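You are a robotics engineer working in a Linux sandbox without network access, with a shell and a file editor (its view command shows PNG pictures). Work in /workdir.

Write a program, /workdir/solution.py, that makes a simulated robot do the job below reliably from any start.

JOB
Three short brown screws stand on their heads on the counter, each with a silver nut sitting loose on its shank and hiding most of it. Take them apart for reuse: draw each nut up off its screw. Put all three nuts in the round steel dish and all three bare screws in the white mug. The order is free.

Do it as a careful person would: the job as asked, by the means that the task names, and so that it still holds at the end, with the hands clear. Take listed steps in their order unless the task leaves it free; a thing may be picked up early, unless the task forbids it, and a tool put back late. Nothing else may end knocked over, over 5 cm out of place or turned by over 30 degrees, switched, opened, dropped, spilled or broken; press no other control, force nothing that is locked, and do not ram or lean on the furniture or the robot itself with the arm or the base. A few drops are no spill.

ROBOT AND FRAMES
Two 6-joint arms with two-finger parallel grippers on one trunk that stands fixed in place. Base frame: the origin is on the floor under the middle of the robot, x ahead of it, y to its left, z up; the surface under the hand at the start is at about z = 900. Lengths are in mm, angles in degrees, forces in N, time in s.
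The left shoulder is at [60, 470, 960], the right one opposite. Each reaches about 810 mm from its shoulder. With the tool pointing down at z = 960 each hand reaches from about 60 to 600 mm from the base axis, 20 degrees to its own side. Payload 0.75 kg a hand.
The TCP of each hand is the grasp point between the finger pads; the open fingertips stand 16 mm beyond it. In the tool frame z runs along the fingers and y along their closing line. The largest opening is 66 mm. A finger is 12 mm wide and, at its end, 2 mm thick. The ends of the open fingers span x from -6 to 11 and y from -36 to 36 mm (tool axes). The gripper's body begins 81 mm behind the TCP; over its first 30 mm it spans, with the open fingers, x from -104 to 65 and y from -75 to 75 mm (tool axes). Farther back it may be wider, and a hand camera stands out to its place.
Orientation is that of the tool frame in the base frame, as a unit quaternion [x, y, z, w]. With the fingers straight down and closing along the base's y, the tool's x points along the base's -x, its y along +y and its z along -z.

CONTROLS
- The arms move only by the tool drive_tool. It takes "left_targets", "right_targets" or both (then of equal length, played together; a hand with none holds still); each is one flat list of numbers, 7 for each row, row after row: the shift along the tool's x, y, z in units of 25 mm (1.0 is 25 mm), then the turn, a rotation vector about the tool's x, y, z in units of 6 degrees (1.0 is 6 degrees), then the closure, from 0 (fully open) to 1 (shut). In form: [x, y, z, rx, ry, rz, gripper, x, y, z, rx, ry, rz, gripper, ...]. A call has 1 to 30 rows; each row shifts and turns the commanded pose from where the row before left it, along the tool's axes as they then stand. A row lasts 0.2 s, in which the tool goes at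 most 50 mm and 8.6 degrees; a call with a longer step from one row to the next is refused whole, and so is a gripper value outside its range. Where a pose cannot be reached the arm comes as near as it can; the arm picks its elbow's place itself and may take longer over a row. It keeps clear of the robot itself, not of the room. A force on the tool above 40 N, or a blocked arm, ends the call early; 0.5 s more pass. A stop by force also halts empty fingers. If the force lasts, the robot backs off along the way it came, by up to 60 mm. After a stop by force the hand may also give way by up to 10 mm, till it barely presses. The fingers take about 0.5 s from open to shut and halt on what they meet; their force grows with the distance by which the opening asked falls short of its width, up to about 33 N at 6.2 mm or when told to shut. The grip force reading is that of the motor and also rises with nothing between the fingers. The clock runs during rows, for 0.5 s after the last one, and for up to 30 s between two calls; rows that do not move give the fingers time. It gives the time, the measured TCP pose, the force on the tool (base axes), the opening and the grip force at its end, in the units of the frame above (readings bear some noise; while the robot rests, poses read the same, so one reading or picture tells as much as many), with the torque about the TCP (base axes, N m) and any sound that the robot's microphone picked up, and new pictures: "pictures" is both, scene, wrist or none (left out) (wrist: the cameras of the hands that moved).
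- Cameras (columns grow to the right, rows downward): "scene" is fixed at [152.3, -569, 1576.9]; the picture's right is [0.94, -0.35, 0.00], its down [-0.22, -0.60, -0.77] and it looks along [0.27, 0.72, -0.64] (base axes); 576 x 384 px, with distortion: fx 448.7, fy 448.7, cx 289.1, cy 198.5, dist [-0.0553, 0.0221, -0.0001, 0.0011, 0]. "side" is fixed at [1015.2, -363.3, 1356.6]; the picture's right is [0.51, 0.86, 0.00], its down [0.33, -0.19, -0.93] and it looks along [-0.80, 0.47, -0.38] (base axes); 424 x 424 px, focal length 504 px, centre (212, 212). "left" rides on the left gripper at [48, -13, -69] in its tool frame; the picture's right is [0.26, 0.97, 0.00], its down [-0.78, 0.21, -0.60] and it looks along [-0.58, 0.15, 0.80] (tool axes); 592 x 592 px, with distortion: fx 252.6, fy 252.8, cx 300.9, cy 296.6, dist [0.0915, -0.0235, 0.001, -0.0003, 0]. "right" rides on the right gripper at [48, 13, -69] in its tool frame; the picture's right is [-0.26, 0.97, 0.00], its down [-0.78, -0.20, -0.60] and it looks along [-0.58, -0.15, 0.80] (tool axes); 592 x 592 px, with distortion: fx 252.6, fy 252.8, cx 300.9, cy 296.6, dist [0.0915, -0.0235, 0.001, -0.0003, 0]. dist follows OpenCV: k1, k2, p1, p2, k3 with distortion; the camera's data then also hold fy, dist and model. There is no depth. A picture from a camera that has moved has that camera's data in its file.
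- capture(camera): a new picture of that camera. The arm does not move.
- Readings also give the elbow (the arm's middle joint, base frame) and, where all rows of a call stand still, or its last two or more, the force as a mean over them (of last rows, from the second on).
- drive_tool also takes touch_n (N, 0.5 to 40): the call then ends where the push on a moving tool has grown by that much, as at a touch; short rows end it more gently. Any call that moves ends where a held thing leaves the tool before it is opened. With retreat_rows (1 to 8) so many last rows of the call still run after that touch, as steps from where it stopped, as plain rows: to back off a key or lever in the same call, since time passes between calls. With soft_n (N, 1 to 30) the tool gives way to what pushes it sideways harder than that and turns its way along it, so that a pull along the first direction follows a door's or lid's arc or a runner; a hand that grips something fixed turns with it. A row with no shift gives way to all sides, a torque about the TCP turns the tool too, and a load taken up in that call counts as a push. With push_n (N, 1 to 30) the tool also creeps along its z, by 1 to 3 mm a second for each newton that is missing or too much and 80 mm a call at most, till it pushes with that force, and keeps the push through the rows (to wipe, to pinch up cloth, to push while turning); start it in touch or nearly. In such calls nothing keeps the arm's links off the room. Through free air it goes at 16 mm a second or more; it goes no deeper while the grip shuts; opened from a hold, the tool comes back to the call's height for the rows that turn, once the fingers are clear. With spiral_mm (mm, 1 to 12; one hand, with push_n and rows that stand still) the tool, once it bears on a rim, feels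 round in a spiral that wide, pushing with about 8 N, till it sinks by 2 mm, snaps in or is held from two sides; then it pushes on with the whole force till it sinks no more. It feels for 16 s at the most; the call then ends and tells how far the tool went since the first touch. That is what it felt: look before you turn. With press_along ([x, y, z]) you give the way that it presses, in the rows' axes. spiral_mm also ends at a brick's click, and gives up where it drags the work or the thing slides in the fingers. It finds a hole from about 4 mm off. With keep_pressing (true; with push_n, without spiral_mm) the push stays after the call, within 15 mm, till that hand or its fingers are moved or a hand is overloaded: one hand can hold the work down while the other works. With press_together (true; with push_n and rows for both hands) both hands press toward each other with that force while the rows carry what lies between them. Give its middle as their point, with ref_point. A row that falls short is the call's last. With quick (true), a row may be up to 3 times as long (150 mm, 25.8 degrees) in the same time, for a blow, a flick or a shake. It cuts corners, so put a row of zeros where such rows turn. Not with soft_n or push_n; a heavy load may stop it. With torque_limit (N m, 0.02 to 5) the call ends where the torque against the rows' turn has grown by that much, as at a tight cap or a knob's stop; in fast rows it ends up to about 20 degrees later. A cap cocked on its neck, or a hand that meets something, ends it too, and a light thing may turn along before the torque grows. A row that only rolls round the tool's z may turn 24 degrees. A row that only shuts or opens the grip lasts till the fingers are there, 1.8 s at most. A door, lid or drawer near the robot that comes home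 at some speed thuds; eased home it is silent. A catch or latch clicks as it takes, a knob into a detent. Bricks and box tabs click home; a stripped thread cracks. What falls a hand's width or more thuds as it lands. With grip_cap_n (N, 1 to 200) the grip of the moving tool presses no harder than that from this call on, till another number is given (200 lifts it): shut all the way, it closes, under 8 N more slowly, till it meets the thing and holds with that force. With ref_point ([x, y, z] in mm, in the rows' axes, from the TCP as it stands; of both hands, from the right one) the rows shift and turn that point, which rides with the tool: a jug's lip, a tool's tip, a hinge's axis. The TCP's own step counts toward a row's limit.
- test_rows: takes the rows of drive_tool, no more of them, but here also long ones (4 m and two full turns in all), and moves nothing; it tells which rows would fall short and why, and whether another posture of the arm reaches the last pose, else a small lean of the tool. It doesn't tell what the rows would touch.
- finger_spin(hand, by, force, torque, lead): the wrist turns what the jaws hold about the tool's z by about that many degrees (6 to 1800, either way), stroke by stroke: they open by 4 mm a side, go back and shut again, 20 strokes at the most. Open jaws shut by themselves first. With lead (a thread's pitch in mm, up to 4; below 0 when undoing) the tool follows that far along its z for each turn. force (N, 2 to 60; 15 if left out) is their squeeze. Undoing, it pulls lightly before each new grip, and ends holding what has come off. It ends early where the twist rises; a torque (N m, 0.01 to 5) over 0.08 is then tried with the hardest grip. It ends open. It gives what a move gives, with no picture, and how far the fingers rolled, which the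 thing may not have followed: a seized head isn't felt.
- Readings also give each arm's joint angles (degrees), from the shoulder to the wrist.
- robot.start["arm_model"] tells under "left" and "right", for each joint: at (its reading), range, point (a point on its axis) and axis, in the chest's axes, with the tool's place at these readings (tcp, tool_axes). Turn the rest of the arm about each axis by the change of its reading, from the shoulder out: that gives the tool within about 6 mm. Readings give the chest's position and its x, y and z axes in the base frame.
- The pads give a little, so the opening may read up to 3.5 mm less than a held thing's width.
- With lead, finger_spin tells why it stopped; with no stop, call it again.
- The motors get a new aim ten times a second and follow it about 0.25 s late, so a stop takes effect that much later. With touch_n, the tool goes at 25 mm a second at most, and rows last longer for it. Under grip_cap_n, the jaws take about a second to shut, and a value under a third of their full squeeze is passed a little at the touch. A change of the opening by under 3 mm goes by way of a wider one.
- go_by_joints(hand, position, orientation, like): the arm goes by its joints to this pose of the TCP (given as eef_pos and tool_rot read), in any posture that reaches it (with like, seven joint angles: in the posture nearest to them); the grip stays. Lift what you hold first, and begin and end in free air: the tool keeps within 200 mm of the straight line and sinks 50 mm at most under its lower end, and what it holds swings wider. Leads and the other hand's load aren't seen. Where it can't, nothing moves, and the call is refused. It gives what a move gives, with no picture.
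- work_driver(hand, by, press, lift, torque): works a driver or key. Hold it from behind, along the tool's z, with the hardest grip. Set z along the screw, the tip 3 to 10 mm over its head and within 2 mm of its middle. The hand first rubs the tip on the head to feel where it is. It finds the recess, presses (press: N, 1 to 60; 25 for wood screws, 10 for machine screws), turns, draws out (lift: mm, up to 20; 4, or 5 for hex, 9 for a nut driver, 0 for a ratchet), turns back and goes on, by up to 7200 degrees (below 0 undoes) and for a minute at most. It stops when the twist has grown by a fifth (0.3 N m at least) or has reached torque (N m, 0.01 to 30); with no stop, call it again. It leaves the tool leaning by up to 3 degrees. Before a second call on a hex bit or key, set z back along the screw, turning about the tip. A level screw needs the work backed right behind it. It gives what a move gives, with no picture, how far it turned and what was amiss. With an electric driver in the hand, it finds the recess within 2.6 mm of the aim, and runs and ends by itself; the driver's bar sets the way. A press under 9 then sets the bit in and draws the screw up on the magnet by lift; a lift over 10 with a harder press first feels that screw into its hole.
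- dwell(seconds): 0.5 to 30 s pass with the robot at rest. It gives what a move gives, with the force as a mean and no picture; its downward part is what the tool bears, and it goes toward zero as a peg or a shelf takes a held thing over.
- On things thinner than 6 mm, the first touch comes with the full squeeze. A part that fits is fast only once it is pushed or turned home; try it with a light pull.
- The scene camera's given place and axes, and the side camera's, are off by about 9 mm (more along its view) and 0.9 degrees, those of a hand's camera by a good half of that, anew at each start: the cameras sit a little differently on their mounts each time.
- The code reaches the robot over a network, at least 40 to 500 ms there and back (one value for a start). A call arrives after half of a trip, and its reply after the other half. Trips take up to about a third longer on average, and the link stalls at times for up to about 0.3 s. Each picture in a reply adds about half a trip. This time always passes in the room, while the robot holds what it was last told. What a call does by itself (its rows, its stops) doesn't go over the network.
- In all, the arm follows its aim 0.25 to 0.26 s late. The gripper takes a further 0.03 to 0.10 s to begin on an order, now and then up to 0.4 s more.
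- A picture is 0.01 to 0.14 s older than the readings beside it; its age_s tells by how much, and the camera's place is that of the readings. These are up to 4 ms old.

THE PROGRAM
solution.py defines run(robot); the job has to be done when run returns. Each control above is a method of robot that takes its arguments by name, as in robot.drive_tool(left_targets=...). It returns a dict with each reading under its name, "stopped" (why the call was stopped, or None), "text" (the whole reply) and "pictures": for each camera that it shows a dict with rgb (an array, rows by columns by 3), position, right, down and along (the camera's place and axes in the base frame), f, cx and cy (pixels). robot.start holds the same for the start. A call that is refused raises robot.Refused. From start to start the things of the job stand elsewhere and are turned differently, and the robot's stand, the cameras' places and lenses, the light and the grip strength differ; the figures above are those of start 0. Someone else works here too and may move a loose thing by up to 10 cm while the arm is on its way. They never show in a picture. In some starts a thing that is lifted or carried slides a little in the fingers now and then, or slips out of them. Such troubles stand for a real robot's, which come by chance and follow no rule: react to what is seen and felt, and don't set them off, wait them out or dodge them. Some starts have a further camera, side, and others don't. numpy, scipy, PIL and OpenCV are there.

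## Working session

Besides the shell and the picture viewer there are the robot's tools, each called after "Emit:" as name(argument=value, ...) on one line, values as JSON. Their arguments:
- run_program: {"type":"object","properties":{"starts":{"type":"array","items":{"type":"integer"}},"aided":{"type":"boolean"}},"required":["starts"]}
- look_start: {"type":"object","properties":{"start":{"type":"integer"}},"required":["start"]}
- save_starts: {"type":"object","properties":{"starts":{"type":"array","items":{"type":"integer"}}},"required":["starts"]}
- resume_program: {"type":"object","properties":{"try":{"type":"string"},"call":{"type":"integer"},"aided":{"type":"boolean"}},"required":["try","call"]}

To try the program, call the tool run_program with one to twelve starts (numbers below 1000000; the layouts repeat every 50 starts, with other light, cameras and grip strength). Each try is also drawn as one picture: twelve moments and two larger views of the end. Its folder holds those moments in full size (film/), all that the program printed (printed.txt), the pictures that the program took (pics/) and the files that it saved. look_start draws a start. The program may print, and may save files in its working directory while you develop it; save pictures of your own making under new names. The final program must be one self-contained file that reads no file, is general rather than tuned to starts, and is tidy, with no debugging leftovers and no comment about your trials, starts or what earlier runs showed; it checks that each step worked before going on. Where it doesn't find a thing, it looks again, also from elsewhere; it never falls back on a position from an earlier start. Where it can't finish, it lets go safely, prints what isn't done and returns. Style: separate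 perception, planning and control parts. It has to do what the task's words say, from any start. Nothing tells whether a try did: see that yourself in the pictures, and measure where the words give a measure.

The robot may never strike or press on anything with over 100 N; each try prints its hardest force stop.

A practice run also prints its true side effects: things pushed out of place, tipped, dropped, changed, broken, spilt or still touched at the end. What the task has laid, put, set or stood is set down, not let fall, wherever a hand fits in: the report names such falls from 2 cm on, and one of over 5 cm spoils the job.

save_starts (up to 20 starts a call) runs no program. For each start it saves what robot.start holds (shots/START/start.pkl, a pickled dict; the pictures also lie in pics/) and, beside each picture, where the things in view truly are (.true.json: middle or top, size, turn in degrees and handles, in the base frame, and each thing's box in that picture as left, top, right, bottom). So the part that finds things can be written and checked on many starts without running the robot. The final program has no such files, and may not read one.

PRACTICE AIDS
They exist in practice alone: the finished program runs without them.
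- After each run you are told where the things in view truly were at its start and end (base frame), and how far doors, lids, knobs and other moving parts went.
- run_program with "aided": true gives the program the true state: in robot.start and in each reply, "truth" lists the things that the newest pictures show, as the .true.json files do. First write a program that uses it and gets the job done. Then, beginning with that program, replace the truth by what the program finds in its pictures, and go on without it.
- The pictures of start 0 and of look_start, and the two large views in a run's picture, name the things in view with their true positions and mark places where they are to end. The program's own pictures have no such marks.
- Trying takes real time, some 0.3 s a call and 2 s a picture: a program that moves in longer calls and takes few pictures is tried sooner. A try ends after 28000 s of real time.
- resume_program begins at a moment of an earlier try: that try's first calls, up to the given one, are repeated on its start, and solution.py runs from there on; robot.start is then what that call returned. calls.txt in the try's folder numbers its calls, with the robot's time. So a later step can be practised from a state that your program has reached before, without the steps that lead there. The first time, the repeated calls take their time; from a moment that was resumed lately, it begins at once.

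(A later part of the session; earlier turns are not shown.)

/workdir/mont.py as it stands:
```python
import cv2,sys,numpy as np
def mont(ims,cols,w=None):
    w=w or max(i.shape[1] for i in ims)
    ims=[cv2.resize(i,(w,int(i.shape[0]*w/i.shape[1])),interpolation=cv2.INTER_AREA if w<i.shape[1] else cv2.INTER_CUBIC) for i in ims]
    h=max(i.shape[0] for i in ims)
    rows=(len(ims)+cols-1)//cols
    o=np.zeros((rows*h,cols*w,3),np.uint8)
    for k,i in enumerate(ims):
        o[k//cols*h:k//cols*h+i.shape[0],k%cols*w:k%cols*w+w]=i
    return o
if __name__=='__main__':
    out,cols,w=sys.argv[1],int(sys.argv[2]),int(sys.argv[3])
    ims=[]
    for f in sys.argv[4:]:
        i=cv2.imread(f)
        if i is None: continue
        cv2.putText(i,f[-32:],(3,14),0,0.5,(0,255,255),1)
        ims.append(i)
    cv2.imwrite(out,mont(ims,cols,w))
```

```bash
cd /workdir; cat src/30_find.py src/35_atlas.py
```

```text
def kernel_polar(radius):
    reach = np.arange(-np.ceil(radius / CELL), np.ceil(radius / CELL) + 1) * CELL
    x, y = np.meshgrid(reach, reach, indexing="ij")
    return np.hypot(x, y), np.arctan2(y, x)


def correlate(image, kernel):
    return cv2.filter2D(image.astype(np.float32), -1, kernel.astype(np.float32), borderType=cv2.BORDER_CONSTANT)


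def rim_in_view(view, kind, place):
    return (sample(view.clear, view.project(place + circle(SHAPES[kind].width / 2, SHAPES[kind].height, 36))) > 0.99).mean()


def vessel_cover(view, kind, place, margin):
    """The pixels that a vessel's body takes up."""
    radius, height = SHAPES[kind].width / 2 + margin, SHAPES[kind].height
    return view.silhouette(place + np.vstack([circle(radius, 0, 24), circle(radius, height, 24)]))


def best_circle(view, kind, covered):
    """The best fit of the mug or the dish anywhere in a picture, starting from circles of about its size."""
    shape = SHAPES[kind]
    grid, tones, shown = view.from_above(shape.height, covered)
    along_x, along_y = np.gradient(blur(tones, 0.6), axis=(0, 1))
    doubled = ((along_x + 1j * along_y) ** 2).sum(2)  # twice the angle, so that an edge's sign doesn't count
    edges = shown * doubled / (abs(doubled) + 0.04 ** 2)
    circles = []
    for scale in np.arange(0.86, 1.15, 3.0 / shape.width):
        radii, angles = kernel_polar(scale * shape.width / 2 + 3)
        ring = np.maximum(1 - abs(radii - scale * (shape.width / 2 - 1)) / 3, 0)
        ring /= ring.sum()
        match = correlate(edges.real, ring * np.cos(2 * angles)) + correlate(edges.imag, ring * np.sin(2 * angles))
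        middle = grid.reshape(-1, 3)[match.argmax()]
        circles.append((match.max(), middle, view.origin + (middle - view.origin) / scale - shape.height * UP))
    circles.sort(key=lambda found: -found[0])
    feet = [foot for i, (_, middle, foot) in enumerate(circles)
            if sum(apart(middle, other[1]) < 5 for other in circles[:i]) < 2]
    return max((fit_model(view, kind, foot, 3) for foot in feet[:5]), key=lambda sighting: sighting.score)


def band_contrast(view, place):
    """How much darker and how much bluer than the enamel inside it the band on the mug's rim is."""
    band, enamel = (sample(view.tones, view.project(place + circle(radius, SHAPES["mug"].height, 72)))
                    for radius in ((MUG_RADIUS + MUG_BAND) / 2, MUG_BAND - 4))
    shown = sample(view.clear, view.project(place + circle(MUG_BAND, SHAPES["mug"].height, 72))) > 0.99
    return np.median((band - enamel)[shown], axis=0) * [-1, 1]


def find_vessels(view):
    """Sightings of the mug and of the dish, where enough of their rims is in view."""
    found, covered = [], np.zeros_like(view.clear)
    for kind in VESSELS:
        best = best_circle(view, kind, covered)
        share = rim_in_view(view, kind, best.place)
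        if share > 0.5 and best.score > 0.25 + 0.2 * share and (kind == "dish" or all(band_contrast(view, best.place) > (0.15, -0.01))):
            found.append(best)
            covered += vessel_cover(view, kind, best.place, 3)
    return found


def bare_directions(view, place):
    """The directions round the mug in which only wood shows where the pale handle would be."""
    radii, heights = lattice(np.arange(54, 73, 3.0), np.arange(48, 69, 5.0)).reshape(-1, 2).T
    pixels = view.project(place + heading(HANDLE_DIRECTIONS)[:, None] * radii[:, None] + UP * heights[:, None])
    shown = sample(view.clear - vessel_cover(view, "mug", place, 3), pixels) > 0.99
    blue = sample(view.tones, pixels)[..., 1]
    wood = np.percentile(blue[shown], 25) if shown.any() else -np.inf
    return (shown.mean(1) > 0.5) & ((shown & (blue > wood + 0.15)).sum(1) < 0.1 * shown.sum(1))


def find_blobs(view, covered):
    """Places where something of the size of a nut or screw stands out from a plain ground, with its contrast."""
    grid, tones, shown = view.from_above(6.0, covered)
    ground = np.dstack([cv2.medianBlur(np.clip(40 * tones[..., i] + zero, 0, 255).astype(np.uint8), 21) / 40 - zero / 40
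                        for i, zero in enumerate((0, 128))])
    odd = np.minimum(norm((tones - ground) * [1, 1.5], axis=2), 0.7)
    radii, angles = kernel_polar(30)

    def mean(image, mask, least):
        count = correlate(shown, mask)
        return np.where(count > least * mask.sum(), correlate(image * shown, mask) / np.maximum(count, 1), np.nan)

    sectors = [(radii > 21) & (radii < 30) & (abs(wrap(np.degrees(angles) - a)) < 25) for a in range(0, 360, 45)]
    odds, lights, blues = ([mean(image, sector, 0.3) for sector in sectors] for image in (odd, *tones.transpose(2, 0, 1)))
    clutter = np.fmax.reduce([*odds, np.fmax.reduce(lights) - np.fmin.reduce(lights) - SHADOW_DEPTH,
                              np.fmax.reduce(blues) - np.fmin.reduce(blues) - 0.2])
    contrast = np.nan_to_num(mean(odd, radii < 9, 0.7) - clutter)
    contrast[correlate(view.from_above(6.0, 0)[2], radii < 24) < 0.93 * (radii < 24).sum()] = 0
    peaks = (contrast > 0.15) & (contrast == cv2.dilate(contrast, np.ones((15, 15))))
    return list(zip(grid[peaks] - 6.0 * UP, contrast[peaks]))


def find_counter_edge(view):
    """The x at which the wood ends at the counter's metal front edge; None if that isn't in view."""
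    grid, tones, shown = view.from_above(0.0, 0)
    blue = cv2.blur(tones[..., 1], (3, 3))
    step = np.clip((blue[:-4] - blue[4:]) / 0.15 - 0.7, 0, 1) * (shown[:-4] & shown[4:])
    x, y = grid[2:-2, :, 0], grid[2:-2, :, 1] - view.origin[1]
    lines = np.arange(ZONE_X[0], 400, CELL)
    lengths = np.max([np.histogram(x + slope * y, lines, weights=step * CELL)[0] for slope in np.linspace(-0.1, 0.1, 21)], axis=0)
    return lines[lengths.argmax()] if lengths.max() > 60 else None


@dataclass(eq=False)
class Track:
    """The sightings of one thing while it stays where it is."""
    place: np.ndarray
    rows: list = field(default_factory=list)


class Atlas:
    """Fuses sightings into the places of things and, with them, into the errors of the joint readings."""

    OFFSET_SPREAD = np.array([0.6, 0.8, 0.8, 2.0, 2.0, 2.0])
    HEIGHT_SPREAD = 2.0

    def __init__(self, arms):
        self.arms = arms
        self.tracks = []
        self.offsets = np.zeros(12)

    def add(self, sighting, track=None):
        """Adds a sighting to a track, or opens a new one if there is none or the thing has moved."""
        rows = self.equations(sighting)
        if track is not None:
            track.rows.append(rows)
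            self.solve()
            if norm(rows @ np.r_[track.place, self.offsets, -1]) < 7:
                return track
            track.rows.pop()
        self.tracks.append(Track(sighting.place, [rows]))
        self.solve()
        return self.tracks[-1]

    def equations(self, sighting):
        """Three weighted linear equations in the thing's place and the twelve joint offsets."""
        view, shape = sighting.view, SHAPES[sighting.kind]
        seen = sighting.place + shape.height * UP
        distance, ray = norm(seen - view.origin), unit(seen - view.origin)
        sideways = 0.15 + 1.2 * (distance / 200) ** 2 + shape.width / 150
        deep = 0.3 + sideways + 0.4 * distance ** 2 / view.focal[0] / shape.width
        _, _, axes, points = view.arm.chain.frames(view.joints + view.offsets)
        drift = np.radians(np.cross(axes, seen - points)).T
        rows = np.zeros((3, 16))
        rows[:, :3] = np.eye(3)
        first = 3 + 6 * self.arms.index(view.arm)
        rows[:, first:first + 6] = -drift
        rows[:, 15] = sighting.place - drift @ view.offsets
        return (np.eye(3) / sideways + np.outer(ray, ray) * (1 / deep - 1 / sideways)) @ rows

    def solve(self):
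        on_counter = np.r_[UP, np.zeros(12), COUNTER] / self.HEIGHT_SPREAD
        systems = [np.vstack(track.rows + [on_counter]) for track in self.tracks]
        weights = [np.ones(len(system)) for system in systems]
        prior = np.diag(np.tile(self.OFFSET_SPREAD, 2) ** -2)
        for _ in range(8):
            normals = [system.T @ (system * weight[:, None]) for system, weight in zip(systems, weights)]
            gains = [np.linalg.solve(normal[:3, :3], normal[:3, 3:]) for normal in normals]
            shared = sum(normal[3:, 3:] - normal[3:, :3] @ gain for normal, gain in zip(normals, gains))
            self.offsets = np.linalg.solve(shared[:12, :12] + prior, shared[:12, 12])
            for i, (track, gain) in enumerate(zip(self.tracks, gains)):
                track.place = gain @ np.r_[-self.offsets, 1]
                weights[i] = 1 / (1 + (systems[i] @ np.r_[track.place, self.offsets, -1] / 2.5) ** 2)
        for arm, own in zip(self.arms, self.offsets.reshape(2, 6)):
            arm.offsets = own


@dataclass(eq=False)
class Part:
    """A nut, a screw or a stack of both that is still to be put away."""
    kind: str
    place: np.ndarray
    yaw: float = None
    setbacks: int = 0


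class Scene:
    """What is known of the counter and the things on it."""

    def __init__(self, arms):
        self.atlas = Atlas(arms)
        self.vessels = {}
        self.handle = np.ones(len(HANDLE_DIRECTIONS), bool)  # where the mug's handle may be
        self.edge = 200.0
        self.parts = []
        self.stored = {kind: [] for kind in VESSELS}  # what is in each vessel, as places from its middle
        self.dismissed = []

    def missing(self, piece, besides=None):
        """How many nuts or screws are neither stored nor accounted for on the counter."""
        known = sum(part.kind == "stack" or HOLDS[part.kind].takes == piece for part in self.parts if part is not besides)
        return SETS - len(self.stored[VESSEL_FOR[piece]]) - known

    def note_vessels(self, view):
        """Updates the vessels' places from a picture and returns those that it shows."""
        sightings = {sighting.kind: sighting for sighting in find_vessels(view)}
        if "mug" in sightings:
            taken = ~bare_directions(view, sightings["mug"].place)
            self.handle = self.handle & taken if (self.handle & taken).sum() > 1 else taken
        for kind, sighting in sightings.items():
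            self.vessels[kind] = self.atlas.add(sighting, self.vessels.get(kind))
        view.arm.place_view(view)
        return set(sightings)

    def blobs(self, view, besides=None):
        """The places and contrasts of blobs on the counter that no other known thing accounts for."""
        covered = sum(vessel_cover(view, kind, track.place, 4) for kind, track in self.vessels.items())
        others = [part.place for part in self.parts if part is not besides]
        return [(place, contrast) for place, contrast in find_blobs(view, covered) if place[0] > self.edge and not any(
            apart(place, other) < min(25, apart(place, besides.place) if besides else 25) for other in others)]

    def note_survey(self, views):
        """Takes the counter's edge from a round of pictures, and its likeliest blobs for the missing parts."""
        for view in views:
            view.arm.place_view(view)
        edges = [edge for edge in map(find_counter_edge, views) if edge]
        self.edge = np.median(edges) if edges else self.edge
        blobs = [(place, contrast * (300 / norm(place - view.origin)) ** 3)
                 for view in views for place, contrast in self.blobs(view)]
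        while blobs and max(map(self.missing, VESSEL_FOR)) > 0:
            places, weights = map(np.array, zip(*blobs))
            near = (apart(places[:, None], places) < 30) * weights
            doubts = sum(apart(places, place) < 25 for place in self.dismissed)
            best = near[(near.sum(1) * 0.1 ** doubts).argmax()]
            wanted = [piece for piece in VESSEL_FOR if self.missing(piece) > 0]
            self.parts.append(Part("stack" if len(wanted) > 1 else wanted[0], best @ places / best.sum()))
            blobs = [blob for blob, weight in zip(blobs, best) if not weight]

    def identify(self, view, part, near, span):
        """The best fit near a place among the kinds that the part can be; None if none fits well."""
        free = {piece for piece in VESSEL_FOR if self.missing(piece, part) > 0}
        kinds = [kind for kind, hold in HOLDS.items() if (len(free) > 1 if kind == "stack" else hold.takes in free)]
        fits = [fit_model(view, kind, near, span) for kind in kinds]
        best = max(fits, key=lambda fit: fit.score + 0.1 * (fit.kind == part.kind), default=None)
        return best if best and best.score > GOOD_FIT else None
```

```bash
cd /workdir; cat src/40_plan.py src/50_arm.py
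```

```text
# ---------------------------------------------------------------- planning

@dataclass
class Pose:
    tip: np.ndarray
    rot: np.ndarray
    cost: float = 0.0

    def back(self, distance):
        return self.tip - distance * self.rot[:, 2]

    def back_to(self, height):
        """The point at a height over the counter from which the fingers come in along their own line."""
        return self.back((self.tip[2] - COUNTER - height) / self.rot[2, 2])


@dataclass
class Load:
    """A part in the fingers."""
    kind: str
    width: float
    foot: np.ndarray  # in tool axes from the pinch point
    axes: np.ndarray  # the base's axes in tool axes, as they were when it was taken

    @cached_property
    def outline(self):
        radius = NUT_WIDTH / np.sqrt(3) if HOLDS[self.kind].takes == "nut" else HEAD_RADIUS + 0.5
        return self.foot + np.vstack([circle(radius, 0, 10), circle(radius, NUT_HEIGHT, 10)]) @ self.axes.T

    @property
    def release_opening(self):
        return round(self.width) + 4

    def overhang(self, rot):
        """How far the part's lowest point is below the fingertips."""
        return -(self.outline @ rot[2]).min()


def usual_load(piece):
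    return Load(piece, np.mean(HOLDS[piece].widths), HOLDS[piece].height * UP, attitude(0).T)


def hand_outline(opening):
    """Points on the fingers, the camera and the underside of the gripper's body, from the pinch point."""
    across = np.linspace(-75, 75, 11)
    groups = (finger_outline(opening, FINGER_LENGTH),
              lattice([34, 54], [-24, 0, 24], [-85]),
              lattice(np.linspace(-108, 62, 12), across, [-FINGER_LENGTH]),
              lattice([62], across, -FINGER_LENGTH - np.arange(15, 61, 15)))
    return np.vstack([group.reshape(-1, 3) for group in groups])


def obstacles(scene, besides=None, **places):
    """Everything that stands on the counter, as upright rings: x, y, radius, height and half thickness."""
    mug, dish = (places.get(kind, scene.vessels[kind].place) for kind in VESSELS)
    rings = [(*mug[:2], (MUG_RADIUS + MUG_BORE) / 2, mug[2] + MUG_HEIGHT, (MUG_RADIUS - MUG_BORE) / 2),
             (*dish[:2], (DISH_RADIUS + DISH_BORE) / 2, dish[2] + DISH_HEIGHT, (DISH_RADIUS - DISH_BORE) / 2)]
    rings += [(*(mug + radius * out)[:2], 0, mug[2] + height, 8)
              for out in heading(HANDLE_DIRECTIONS[scene.handle]) for radius, height in ((54, 73), (67, 68))]
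    rings += [(*(dish + spot)[:2], 6, dish[2] + VESSEL_FLOOR + NUT_HEIGHT, 4) for spot in scene.stored["dish"]]
    rings += [(*part.place[:2], 0, COUNTER + SCREW_LENGTH, 12) for part in scene.parts if part is not besides]
    return np.array(rings)


def clearance(points, rings):
    sideways = apart(points[:, None], rings) - rings[:, 2]
    over = np.maximum(points[:, 2:] - rings[:, 3] + rings[:, 4], 0)
    return (np.hypot(sideways, over) - rings[:, 4]).min()


def best_pose(chain, poses, outline, rings, least, ample, lift=0.0):
    """The cheapest pose within reach that keeps `least` clear of everything; less than `ample` costs extra."""
    best = None
    for pose in sorted(poses, key=lambda pose: pose.cost):
        if best and pose.cost >= best.cost:
            break
        if chain.slack(pose.tip + lift * UP, pose.rot) < 0 or chain.slack(pose.back(25), pose.rot) < 0:
            continue
        room = clearance(pose.tip + outline @ pose.rot.T, rings)
        pose.cost += 2 * max(ample - room, 0)
        if room >= least and (best is None or pose.cost < best.cost):
            best = pose
    return best


def attitudes(chain, place, turns, pitches, rolls=(0,)):
    """Attitudes turned from the arm's own bearing of a place, each with how awkward it is."""
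    outward = bearing(place - chain.shoulder)
    return [(attitude(outward + aside, pitch, roll), 0.12 * abs(aside) + abs(pitch) + 1.5 * abs(roll))
            for aside in turns for pitch in pitches for roll in rolls]


def plan_grasp(chain, part, rings):
    """The pose that takes a part, with the camera's view of it free."""
    hold = HOLDS[part.kind]
    turns = np.arange(-90, 91, 15.0)
    if part.yaw is not None and SHAPES[part.kind].period:
        turns = wrap(part.yaw + hold.yaw - bearing(part.place - chain.shoulder) + np.arange(0, 180, hold.yaw_step), 180)
    poses = [Pose(part.place + grasp_height(hold, rot) * UP, rot, cost)
             for rot, cost in attitudes(chain, part.place, turns, range(-20, 41, 4), hold.rolls)]
    outline = np.vstack([hand_outline(hold.opening), np.linspace([14, 0, -4], [48, 0, -80], 12)])
    return best_pose(chain, poses, outline, rings, 2.5, 15, lift=25 * (part.kind == "stack"))


def grasp_height(hold, rot):
    return hold.height + 3.5 * abs(rot[2, 0]) + 0.35 * hold.opening * abs(rot[2, 1])


def plan_into_dish(chain, load, dish, rings):
    spots = np.vstack([circle(0, 0, 1), circle(18, 0, 6), circle(32, 0, 12), circle(44, 0, 16)])
    poses = [Pose(dish + spot + (VESSEL_FLOOR + load.overhang(rot) + 2) * UP, rot, cost)
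             for rot, cost in attitudes(chain, dish, (0, -25, 25, -50, 50), range(0, 41, 5)) for spot in spots]
    return best_pose(chain, poses, np.vstack([hand_outline(load.release_opening + 3), load.outline]), rings, 6, 14)


def plan_into_mug(chain, load, mug, rings, stored):
    """The pose that brings the part as near to the mug's floor as the fingers' width allows."""
    poses = []
    for rot, cost in attitudes(chain, mug, (0, -30, 30), range(0, 56, 5), (0, -9, 9)):
        ahead, overhang = -unit(rot[:, 0] * [1, 1, 0]), load.overhang(rot)
        for shift in range(-12, 7, 3):
            for depth in range(18, 52, 2):
                tip = mug + MUG_HEIGHT * UP + shift * ahead + depth * rot[:, 2]
                fall = tip[2] - overhang - mug[2] - VESSEL_FLOOR
                crowding = sum(max(14 - apart(tip + rot @ load.foot, mug + spot), 0) for spot in stored)
                if fall < LONGEST_FALL:
                    poses.append(Pose(tip, rot, 0.1 * cost + 0.3 * crowding + 2 * max(fall - 13, 0)))
    return best_pose(chain, poses, np.vstack([hand_outline(load.release_opening), load.outline]), rings, 3.5, 5)


def plan_storing(chain, load, scene, **places):
    """The pose that sets a part down in its vessel; None if this arm can't."""
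    kind = VESSEL_FOR[HOLDS[load.kind].takes]
    place, rings = places.get(kind, scene.vessels[kind].place), obstacles(scene, **places)
    if kind == "dish":
        return plan_into_dish(chain, load, place, rings)
    return plan_into_mug(chain, load, place, rings, scene.stored["mug"])


def plan_setting_down(chain, load, spot, rings):
    poses = [Pose(spot + (load.overhang(rot) + 1) * UP, rot, cost)
             for rot, cost in attitudes(chain, spot, (0, -20, 20, -45, 45), range(0, 41, 5))]
    return best_pose(chain, poses, np.vstack([hand_outline(HOLDS[load.kind].opening), load.outline]), rings, 6, 15)


def plan_relay(giver, taker, load, scene):
    """Where one arm can set a part down on the counter for the other to take it; None if there's no such place."""
    rings, best = obstacles(scene), None
    spots = lattice(np.arange(scene.edge + 35, 620, 16), np.arange(-208, 209, 16.0), [COUNTER]).reshape(-1, 3)
    stretch = sum(np.maximum(apart(spots, chain.shoulder) - 560, 0) / 4 for chain in (giver, taker))
    risks = np.maximum(scene.edge + 75 - spots[:, 0], 0) / 2
    for bound, risk, spot in sorted(zip(stretch + risks, risks, spots), key=lambda entry: entry[0]):
        if bound > (best.cost if best else 90):
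            break
        if any(apart(spot, track.place) < SHAPES[kind].width / 2 + 25 for kind, track in scene.vessels.items()):
            continue
        give = plan_setting_down(giver, load, spot, rings)
        take = give and plan_grasp(taker, set_down_part(load, give), rings)
        if take and (best is None or give.cost + take.cost + risk < best.cost):
            best = Pose(give.tip, give.rot, give.cost + take.cost + risk)
    return best


def set_down_part(load, pose):
    """The part as it will stand after it is let go in a pose."""
    return Part(load.kind, above(pose.tip + pose.rot @ load.foot, 0), bearing(pose.rot[:, 1]) - 90 - HOLDS[load.kind].yaw)


def plan_route(chain, start, goal, scene, shunned):
    """Waypoints that keep a carried part from passing over the wrong vessel or near the counter's edge."""
    centre, radius = scene.vessels[shunned].place, SHAPES[shunned].width / 2 + 35
    vias = lattice(np.arange(scene.edge + 40, 640, 15), np.arange(-330, 331, 15.0), [max(start[2], goal[2])]).reshape(-1, 3)
    vias = np.vstack([(start + goal) / 2, vias[apart(vias, chain.shoulder) < 640]])
    paths = np.concatenate([np.linspace(start, vias, 20), np.linspace(vias, goal, 20)])
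    length = apart(vias, start) + apart(vias, goal)
    costs = length * (1 + np.maximum(radius - apart(paths, centre), 0).mean(0) / 2)
    return [goal] if costs[0] < costs.min() + 20 else [vias[costs.argmin()], goal]


def viewpoint(arm, place, distance):
    """The pose from which the hand's camera has a place in the middle of its free field."""
    for pitch in range(0, 50, 4):
        rot = attitude(bearing(place - arm.chain.shoulder), pitch)
        tip = place - rot @ (arm.mount[0] + distance * unit(np.array([-0.14, 0, 1])))
        tip[2] = max(tip[2], COUNTER + TRAVEL_HEIGHT)
        if arm.chain.slack(tip, rot) > 0:
            break
    return Pose(tip, rot)


def survey_poses(side, round_number):
    """High poses that cover one half of the counter; the rounds look from different places in turn."""
    rounds = (((330, 330, 0, 5), (420, 300, 0, 27), (430, 120, 0, 27), (310, 110, 0, 0)),
              ((250, 260, 0, -5), (470, 230, -10, 25), (410, 50, -35, 25), (290, 20, -45, 10)))
    return [Pose(np.array([x, side * y, COUNTER + 230 - 50 * (round_number % 2)]), attitude(side * yaw, pitch))
            for x, y, yaw, pitch in rounds[round_number % 2]]


def parking_pose(side):
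    return Pose(np.array([320, side * 380, COUNTER + 245]), attitude(0, 8))


# ----------------------------------------------------------------- control

class Setback(Exception):
    """A step didn't work out."""


class Arm:
    """One arm with its gripper and camera.

    A joint sticks until its command leads it by a dead band, so every move adds that lead on the
    side to which the joint is to turn. `offsets` are the estimated errors of the joint readings.
    """

    def __init__(self, robot, side):
        self.robot, self.side = robot, side
        self.chain = Chain(robot.start, side)
        self.sign = np.sign(self.chain.shoulder[1])
        self.offsets = np.zeros(6)
        self.band = np.array([0.15, 0.8, 0.4, 0.15, 0.15, 0.12])
        self.lead = np.zeros(6)
        self.closure = 0.0
        self.load = None
        self.take_reading(robot.start)
        view = View(robot.start["pictures"][side])
        self.stated_mount = (view.origin - self.tip) @ self.rot, self.rot.T @ view.axes
        self.mount = self.stated_mount

    def take_reading(self, reply):
        rot = Rotation.from_quat(reply[self.side + "_tool_rot"]).as_matrix()
        tip = np.array(reply[self.side + "_eef_pos"]) + rot @ PINCH
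        self.joints = self.chain.solve(tip, rot, np.array(reply[self.side + "_joint angles"])[self.chain.live])
        self.opening = reply[self.side + "_opening"]
        self.reply = reply

    @property
    def tip(self):
        return self.chain.pose(self.joints + self.offsets)[0]

    @property
    def rot(self):
        return self.chain.pose(self.joints + self.offsets)[1]

    def look(self):
        view = View(self.robot.capture(camera=self.side)["pictures"][self.side])
        read_tip = self.chain.pose(self.joints)[0]
        view.joints = self.chain.solve(read_tip, view.axes @ self.stated_mount[1].T, self.joints)
        view.arm, view.opening = self, self.opening
        self.place_view(view)
        tip, rot = self.chain.pose(view.joints + self.offsets)
        for outline in [*finger_outline(self.opening)] + ([self.load.outline] if self.load else []):
            view.clear[cv2.dilate(view.silhouette(tip + outline @ rot.T), np.ones((5, 5))) > 0] = 0
        return view

    def place_view(self, view):
        tip, rot = self.chain.pose(view.joints + self.offsets)
        view.origin, view.axes = tip + rot @ self.mount[0], rot @ self.mount[1]
        view.offsets = self.offsets.copy()

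    def drive(self, commands, **options):
        """Plays a list of joint commands, one to a row."""
        poses = [self.chain.pose(command) for command in [self.joints + self.lead] + commands + commands[-1:]]
        rows = [np.r_[((b - a) @ ra - ra.T @ rb @ PINCH + PINCH) / 25, turn_of(ra.T @ rb) / 6, self.closure]
                for (a, ra), (b, rb) in zip(poses, poses[1:])]
        targets = np.ravel(rows).tolist()
        self.take_reading(self.robot.drive_tool(**{self.side + "_targets": targets}, **options))
        if self.reply["stopped"]:
            self.lead = np.zeros(6)
        return not self.reply["stopped"]

    def grip(self, opening):
        """Works the fingers, with the leads taken off so that the joints don't creep meanwhile."""
        self.closure = 1 - opening / FULL_OPENING
        self.drive([self.joints])
        self.lead = np.zeros(6)

    def move(self, tip, rot=None, step=30.0, **options):
        """Goes along a straight line, `step` mm to a row; False if the move was stopped."""
        tip0, rot0 = self.tip, self.rot
        swing = np.zeros(3) if rot is None else turn_of(rot0.T @ rot)
        length = norm(tip - tip0)
        count = int(max(1, np.ceil(length / step), np.ceil(norm(swing) / 6)))
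        if count > 24:
            return (self.move((tip + tip0) / 2, rot0 @ turn(swing / 2), step, **options)
                    and self.move(tip, rot0 @ turn(swing), step, **options))
        shares = np.arange(1, count + 1) / count
        if length / count > 10:
            shares = np.r_[0.3 / count, shares[:-1], 1 - 0.35 / count, 1 - 0.1 / count, 1]
        joints, lead, commands = self.joints, self.lead, []
        for share in shares:
            goal = self.chain.solve(tip0 + share * (tip - tip0), rot0 @ turn(share * swing), joints + self.offsets) - self.offsets
            turning = abs(goal - joints) > 0.04
            lead = np.where(turning, self.band * np.sign(goal - joints), lead)
            if not commands:
                commands.append(joints + lead)
            joints = np.where(turning, goal, joints)
            commands.append(joints + lead)
        before, lead_before = self.joints, self.lead
        if not self.drive(commands, **options):
            return False
        short = (joints - self.joints) * np.sign(lead)
        if length < 60 and norm(swing) < 10:
            self.band = np.clip(self.band + 0.2 * short * (lead * lead_before < 0), 0.05, 1.6)
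        moved = abs(self.joints - before) > 0.12
        self.lead = np.where(moved, self.band * np.sign(lead), np.clip(commands[-1] - self.joints, -self.band, self.band))
        return True

    def go(self, tip, rot=None, step=30.0):
        """Moves, leaning the hand if the reach asks for it; a blocked way or a lost load is a setback."""
        rot = self.chain.lean(tip, self.rot if rot is None else rot)
        if self.chain.slack(tip, rot) < 0:
            raise Setback("a place is out of reach")
        for pace in (step, min(step, 10.0)):
            arrived = self.move(tip, rot, pace)
            if self.load and self.opening < 2:
                raise Setback("a part slipped out of the fingers")
            if arrived:
                return
        raise Setback("the arm was stopped on its way")

    def rise(self):
        """Draws the hand back along its fingers up to the height at which it travels."""
        if self.tip[2] < COUNTER + TRAVEL_HEIGHT - 10:
            self.go(Pose(self.tip, self.rot).back_to(TRAVEL_HEIGHT), step=20.0)
```

```bash
cd /workdir; cat src/60_job.py src/dev_log.py; cat dev.py mk.sh
```

```text
class Job:
    """Finds the parts and puts them away one at a time, with one arm at work and the other parked."""

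    MOST_SURVEYS, MOST_SETBACKS, MOST_TURNS = 7, 5, 45

    def __init__(self, robot):
        self.arms = [Arm(robot, "left"), Arm(robot, "right")]
        self.scene = Scene(self.arms)
        self.surveys = 0

    def other(self, arm):
        return self.arms[1 - self.arms.index(arm)]

    def work(self):
        self.park_both()
        for arm in self.arms:
            self.calibrate(arm)
        for _ in range(self.MOST_TURNS):
            waiting = [part for part in self.scene.parts if part.setbacks < self.MOST_SETBACKS]
            if waiting and len(self.scene.vessels) == len(VESSELS):
                self.put_away(min(reversed(waiting), key=lambda part: part.setbacks // 2))
            elif (waiting or any(map(self.scene.missing, VESSEL_FOR))) and self.surveys < self.MOST_SURVEYS:
                self.survey()
            else:
                break

    # Getting about and looking

    def park(self, arm):
        pose = parking_pose(arm.sign)
        if norm(arm.tip - pose.tip) > 40:
            arm.rise()
            arm.go(pose.tip, pose.rot)

    def park_both(self):
        for arm in sorted(self.arms, key=lambda arm: norm(arm.tip - parking_pose(arm.sign).tip)):
            self.park(arm)

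    def travel(self, arm, tip, rot):
        """Goes to a pose high over the counter, with the other arm out of the way."""
        self.park(self.other(arm))
        arm.rise()
        if norm(turn_of(arm.rot.T @ rot)) > 100:
            arm.go(arm.tip, attitude(bearing(arm.tip - arm.chain.shoulder)))
        route = [tip]
        if arm.load:
            shunned = "mug" if HOLDS[arm.load.kind].takes == "nut" else "dish"
            route = plan_route(arm.chain, arm.tip, tip, self.scene, shunned)
        for waypoint in route:
            arm.go(waypoint, rot)

    def calibrate(self, arm):
        """Finds how the hand's camera sits on its mount, from the fingers seen against the counter."""
        for pose in survey_poses(arm.sign, 0) + survey_poses(arm.sign, 1):
            self.travel(arm, pose.tip, pose.rot)
            mount = fit_mount(arm.look(), arm.opening, *arm.stated_mount)
            if mount:
                arm.mount = mount
                return
        raise Setback(f"the {arm.side} camera doesn't show the fingers clearly")

    def survey(self):
        views = []
        for arm in reversed(self.arms):
            arm.grip(FULL_OPENING)
            for pose in survey_poses(arm.sign, self.surveys):
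                self.travel(arm, pose.tip, pose.rot)
                views.append(arm.look())
                self.scene.note_vessels(views[-1])
        self.scene.note_survey(views)
        self.surveys += 1

    def find_vessel(self, arm, kind):
        """Looks for a vessel from high over its last place, then over the whole counter."""
        looks = [(arm, viewpoint(arm, self.scene.vessels[kind].place, 320))]
        looks += [(seeker, pose) for number in (0, 1) for seeker in (self.other(arm), arm)
                  for pose in reversed(survey_poses(seeker.sign, number))]
        for seeker, pose in looks:
            self.travel(seeker, pose.tip, pose.rot)
            if kind in self.scene.note_vessels(seeker.look()):
                return
        raise Setback(f"the {kind} isn't to be seen")

    # One part, from the counter to where it goes

    def put_away(self, part):
        arm = self.choose_arm(part)
        try:
            if self.inspect(arm, part):
                self.pick(arm, part)
                self.deliver(arm)
        except Setback as setback:
            print(f"Setback with a {part.kind}: {setback}.")
            part.setbacks += 1
            self.recover(arm, part)

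    def choose_arm(self, part):
        """The arm that can both take the part and store it, else the one that takes it best."""
        rings, load = obstacles(self.scene, part), usual_load(HOLDS[part.kind].takes)

        def effort(arm):
            grasp = plan_grasp(arm.chain, part, rings)
            if not grasp:
                return 1000 + apart(part.place, arm.chain.shoulder)
            return grasp.cost + (0 if self.storing_arm(load, arm) is arm else 200)

        return min(self.arms, key=effort)

    def storing_arm(self, load, arm):
        """The given arm if it can store the load well, or as well as the other; else the other, if that can."""
        own = plan_storing(arm.chain, load, self.scene)
        if own and (HOLDS[load.kind].takes == "nut" or own.cost < 22):
            return arm
        others = plan_storing(self.other(arm).chain, load, self.scene)
        return self.other(arm) if others and (not own or others.cost < own.cost - 8) else own and arm

    def grasp_for(self, arm, part):
        grasp = plan_grasp(arm.chain, part, obstacles(self.scene, part))
        if not grasp:
            raise Setback("there's no room to take it")
        return grasp

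    def inspect(self, arm, part):
        """Looks at a part from above to tell what it is and where; False if it isn't there."""
        scene = self.scene
        arm.grip(FULL_OPENING)
        for distance in (200, 200, 280, 200):
            pose = viewpoint(arm, part.place, distance)
            self.travel(arm, pose.tip, pose.rot)
            view = arm.look()
            scene.note_vessels(view)
            places = sorted((place for place, _ in scene.blobs(view, part)), key=lambda place: apart(place, part.place))
            guesses = [(place, 7) for place in places[:3] if apart(place, part.place) < 150] + [(part.place, 12)]
            sighting = next(filter(None, (scene.identify(view, part, *guess) for guess in guesses)), None)
            if sighting:
                settled = apart(sighting.place, part.place) < 50
                part.kind, part.place = sighting.kind, scene.atlas.add(sighting).place
                if settled:
                    return True
        scene.parts.remove(part)
        scene.dismissed.append(part.place)
        return False

    def sight(self, arm, part, span):
        sighting = fit_model(arm.look(), part.kind, part.place, span)
        if sighting.score < GOOD_FIT:
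            raise Setback("it isn't where it was")
        return sighting

    def pick(self, arm, part):
        """Closes in on a part step by step, grips it and lifts it straight up."""
        scene, track = self.scene, self.scene.atlas.tracks[-1]
        grasp = self.grasp_for(arm, Part(part.kind, part.place))
        self.travel(arm, grasp.back_to(TRAVEL_HEIGHT), grasp.rot)
        arm.grip(HOLDS[part.kind].opening)
        for distance in (60, 40, 18):
            arm.go(grasp.back(distance), grasp.rot, step=15.0)
            sighting = self.sight(arm, part, 6)
            track = scene.atlas.add(sighting, track)
            part.place, part.yaw = track.place, sighting.yaw
            grasp = self.grasp_for(arm, part) if distance > 30 else Pose(part.place, arm.rot)
        self.seize(arm, part, grasp.rot)
        foot = part.place + HEAD_HEIGHT * UP * (part.kind == "stack")
        kind = "nut" if part.kind == "stack" else part.kind
        arm.load = Load(kind, arm.opening, (foot - arm.tip) @ arm.rot * [1, 0, 1], arm.rot.T)
        scene.parts.remove(part)
        if part.kind == "stack":
            self.draw_nut(arm, part)
        else:
            arm.go(arm.tip + 15 * UP, step=8.0)

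    def seize(self, arm, part, rot):
        """Steers the fingertips round the part by sight and shuts them; the opening tells if they hold it."""
        hold, trim = HOLDS[part.kind], 0.0
        for _ in range(3):
            lift = (grasp_height(hold, rot) + trim) * UP
            for leeway in (1.0, 1.0, 1.2, 1.4, 1.6, 2.0):
                arm.go(part.place + lift, rot, step=4.0)
                part.place = self.sight(arm, part, 3).place
                miss = arm.tip - part.place - lift
                if abs(miss[2]) < 1.3 * leeway and all(abs(miss @ rot)[:2] < leeway * np.array([1.8, 2.2])):
                    break
            arm.grip(0)
            if hold.widths[0] < arm.opening < hold.widths[1]:
                return
            trim += 1.5 if arm.opening > hold.widths[1] else -1.5
            arm.grip(hold.opening)
            arm.go(arm.tip + 10 * UP, step=5.0)
            part.place = self.sight(arm, part, 6).place
        raise Setback("the fingers don't get hold of it")

    def draw_nut(self, arm, stack):
        """Draws the held nut up off its screw, and looks whether the screw has stayed."""
        screw = Part("screw", above(stack.place, 0))
        self.scene.parts.append(screw)
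        arm.go(arm.tip + 22 * UP, step=4.0)
        arm.go(arm.tip + 25 * UP, step=10.0)
        if fit_model(arm.look(), "screw", screw.place, 10).score < GOOD_FIT:
            print("The screw doesn't stand where its nut was drawn off.")

    def deliver(self, arm):
        kind = VESSEL_FOR[HOLDS[arm.load.kind].takes]
        for _ in range(5):
            storer = self.storing_arm(arm.load, arm)
            relay = storer is self.other(arm) and plan_relay(arm.chain, storer.chain, arm.load, self.scene)
            pose = relay or plan_storing(arm.chain, arm.load, self.scene)
            if not pose:
                raise Setback(f"there's no way to the {kind}")
            before = {name: track.place for name, track in self.scene.vessels.items()}
            self.travel(arm, pose.back_to(TRAVEL_HEIGHT), pose.rot)
            if kind not in self.scene.note_vessels(arm.look()) and not relay:
                self.find_vessel(arm, kind)
            elif all(apart(track.place, before[name]) < 15 for name, track in self.scene.vessels.items()):
                return self.set_down(arm, pose) if relay else self.store(arm, kind, pose)
        raise Setback(f"the {kind} doesn't stay in sight")

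    def store(self, arm, kind, pose):
        """Lowers the load into its vessel by a last look from just over the rim, and lets go."""
        load, scene = arm.load, self.scene
        place = scene.vessels[kind].place
        if kind == "mug":
            arm.go(pose.back_to(MUG_HEIGHT + load.overhang(pose.rot) + 10), pose.rot, step=15.0)
            sighting = fit_model(arm.look(), kind, place, 5)
            if sighting.score < 0.35:
                raise Setback("the mug isn't where it was")
            place = sighting.place
        pose = plan_storing(arm.chain, load, scene, **{kind: place})
        if not pose:
            raise Setback(f"there's no room in the {kind}")
        entry = pose.back_to(SHAPES[kind].height + load.overhang(pose.rot) + 5)
        arm.go(entry, pose.rot, step=15.0)
        arm.go(pose.back(12), pose.rot, step=10.0)
        arm.go(pose.tip, pose.rot, step=4.0)
        arm.load = None
        arm.grip(load.release_opening + 3 * (kind == "dish"))
        scene.stored[kind].append((arm.tip + arm.rot @ load.foot - place) * [1, 1, 0])
        arm.go(entry, pose.rot, step=10.0)
        arm.look()

    def set_down(self, arm, pose):
        load = arm.load
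        arm.go(pose.back(15), pose.rot, step=20.0)
        arm.go(pose.tip, pose.rot, step=4.0)
        arm.load = None
        arm.grip(HOLDS[load.kind].opening)
        self.scene.parts.append(set_down_part(load, Pose(arm.tip, arm.rot)))
        arm.go(pose.back(25), step=10.0)

    def recover(self, arm, part):
        """Leaves the hand empty and high: a held part is set down, a lost one is noted where it was lost."""
        load = arm.load
        if load and arm.opening < 2:
            arm.load = None
            self.scene.parts.append(Part(HOLDS[load.kind].takes, above(arm.tip, 0)))
        elif load:
            raise Setback("TODO")
        arm.rise()

    def report(self):
        for piece, kind in VESSEL_FOR.items():
            count = len(self.scene.stored[kind])
            print(f"{count} of {SETS} {piece}s are in the {kind}." + ("" if count == SETS else " The job is not done."))


def run(robot):
    job = Job(robot)
    for step in (job.work, job.park_both):
        try:
            step()
        except (Setback, robot.Refused) as trouble:
            print(f"Stopped: {trouble}.")
    job.report()
# ---- development logging
import pickle as _pk, traceback as _tb, time as _time
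np.set_printoptions(suppress=True, linewidth=250, precision=2)
_LOG = open('log.txt', 'w'); _VIEWS = []; _MOVES = []
_print = print
def log(*a): _print(*a, file=_LOG, flush=True)
_look, _move, _grip = Arm.look, Arm.move, Arm.grip
def look(self):
    cap = self.robot.capture; got = {}
    class R:
        def capture(_, **k): got.update(cap(**k)); return got
    robot, self.robot = self.robot, R()
    try: v = _look(self)
    finally: self.robot = robot
    pic = dict(got['pictures'][self.side]); pic['rgb'] = cv2.imencode('.png', pic['rgb'][..., ::-1])[1]
    v.n = len(_VIEWS)
    _VIEWS.append(dict(pic=pic, side=self.side, joints=v.joints, offsets=v.offsets, origin=v.origin, axes=v.axes, opening=v.opening, mount=self.mount,
                       tip=self.tip, rot=self.rot, truth=got.get('truth'), t=self.reply['t'], load=self.load and self.load.outline))
    log('   view', v.n, self.side)
    return v
def move(self, tip, rot=None, *a, **k):
    q0, l0, b0 = self.joints, self.lead, self.band
    goal = self.chain.solve(tip, self.rot if rot is None else rot, q0 + self.offsets) - self.offsets
    ok = _move(self, tip, rot, *a, **k); r = self.reply
    _MOVES.append(dict(side=self.side, q0=q0, l0=l0, b0=b0, goal=goal, q=self.joints, ok=ok, err=self.tip - tip))
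    log('   move', self.side[0], 't', r['t'], np.round(tip, 1), 'err', np.round(self.tip - tip, 1), 'F', r[self.side + '_contact_force'], 'op', self.opening, r['stopped'] or '', [(k, v) for k, v in r.items() if 'sound' in k or 'heard' in k] or '')
    return ok
def grip(self, *a, **k):
    o = _grip(self, *a, **k); r = self.reply
    log('   grip', self.side[0], 't', r['t'], a, self.opening, r[self.side + '_grasp_force'], np.round(self.tip, 1), r['stopped'] or '', [(k, v) for k, v in r.items() if 'sound' in k or 'heard' in k] or '')
    return o
Arm.look, Arm.move, Arm.grip = look, move, grip
_fit = fit_model
def fit_model(view, kind, near, span, *a, **k):
    f = _fit(view, kind, near, span, *a, **k)
    if kind not in VESSELS or span != 3:
        log('      fit', view.n, kind, 'near', np.round(near, 1), '->', np.round(f.place, 1), 'score %.2f yaw %.0f' % (f.score, f.yaw))
        _VIEWS[view.n].setdefault('fits', []).append((kind, f.place, f.yaw, f.score, view.origin, view.axes))
    return f
def _short(x):
    if isinstance(x, Arm): return x.side
    if isinstance(x, Pose): return 'Pose(%s yaw %.0f tilt %.0f cost %.0f)' % (np.round(x.tip, 1), bearing(x.rot[:, 1]) - 90, np.degrees(np.arccos(-x.rot[2, 2] * .9999999)), x.cost)
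    if isinstance(x, Sighting): return 'S(%s %s %.2f)' % (x.kind, np.round(x.place, 1), x.score)
    if isinstance(x, Track): return 'T(%s n%d)' % (np.round(x.place, 1), len(x.rows))
    if isinstance(x, (Part, str, set, bool)) or x is None: return str(x)
    return '.'
def _wrap(owner, name, pre=True):
    f = owner[name] if isinstance(owner, dict) else getattr(owner, name)
    def g(*a, **k):
        if pre: log('>', name, *map(_short, a))
        t = _time.process_time(); r = f(*a, **k)
        if not pre: log('  =', name, *map(_short, a), '->', _short(r), 'cpu %.1f' % (_time.process_time() - t), *([a[0].offsets] if name == 'add' else []))
        if name == 'survey': log('SCENE', a[0].scene.parts, a[0].scene.edge, HANDLE_DIRECTIONS[a[0].scene.handle])
        return r
    owner.__setitem__(name, g) if isinstance(owner, dict) else setattr(owner, name, g)
for _n in 'survey find_vessel put_away inspect pick seize draw_nut deliver store set_down recover'.split(): _wrap(Job, _n)
_wrap(Job, 'grasp_for', False); _wrap(Atlas, 'add', False); _wrap(Scene, 'identify', False)
for _n in ('plan_storing', 'plan_relay'): _wrap(globals(), _n, False)
def print(*a): _print(*a); log('PRINT', *a)
_run = run
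def run(robot):
    try: _run(robot)
    except Exception as e:
        log(_tb.format_exc()); raise SystemExit('CRASH ' + repr(e))
    finally:
        log('cpu', _time.process_time())
        _pk.dump((robot.start, _VIEWS, _MOVES), open('log.pkl', 'wb'))
import glob,pickle,sys,cv2,numpy as np
from mont import mont
for f in sorted(glob.glob('/workdir/src/[0-9]*.py')): exec(compile(open(f).read(),f,'exec'))
np.set_printoptions(suppress=True, linewidth=250, precision=2)
def load(d,only=None):
    start,V,M=pickle.load(open(d+'/log.pkl','rb'));out=[]
    for n,r in enumerate(V):
        if only is not None and not (only(r) if callable(only) else n in only): continue
        p=dict(r['pic']);p['rgb']=cv2.imdecode(p['rgb'],1)[...,::-1];v=View(p)
        for k in r:
            if k!='pic':setattr(v,k,r[k])
        v.n=n;v.run=d
        for f in finger_outline(v.opening): v.clear[cv2.dilate(v.silhouette(v.tip+f@v.rot.T),np.ones((5,5)))>0]=0
        out.append(v)
    return start,out,M
def bgr(v): return np.ascontiguousarray(v.rgb[...,::-1]).astype('u1')
def crop(v,P,half=18,size=240,pts=None,text=None):
    u=v.project(np.array(P,float));s=size/(2*half*v.focal[0]/((P-v.origin)@v.axes[:,2]))
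    M=np.array([[s,0,size/2-s*u[0]],[0,s,size/2-s*u[1]]]);im=cv2.warpAffine(bgr(v),M,(size,size),flags=cv2.INTER_CUBIC)
    if pts is not None:
        for q in v.project(pts.reshape(-1,3))*s+M[:,2]: cv2.circle(im,(int(q[0]*16),int(q[1]*16)),12,(0,0,255),-1,cv2.LINE_AA,4)
    if text:
        for i,t in enumerate(text.split('\n')):cv2.putText(im,t,(2,12+13*i),0,.42,(255,0,0),1,cv2.LINE_AA)
    return im
cat src/[0-9]* $1 src/dev_log.py > solution.py; python3 -m py_compile solution.py
```

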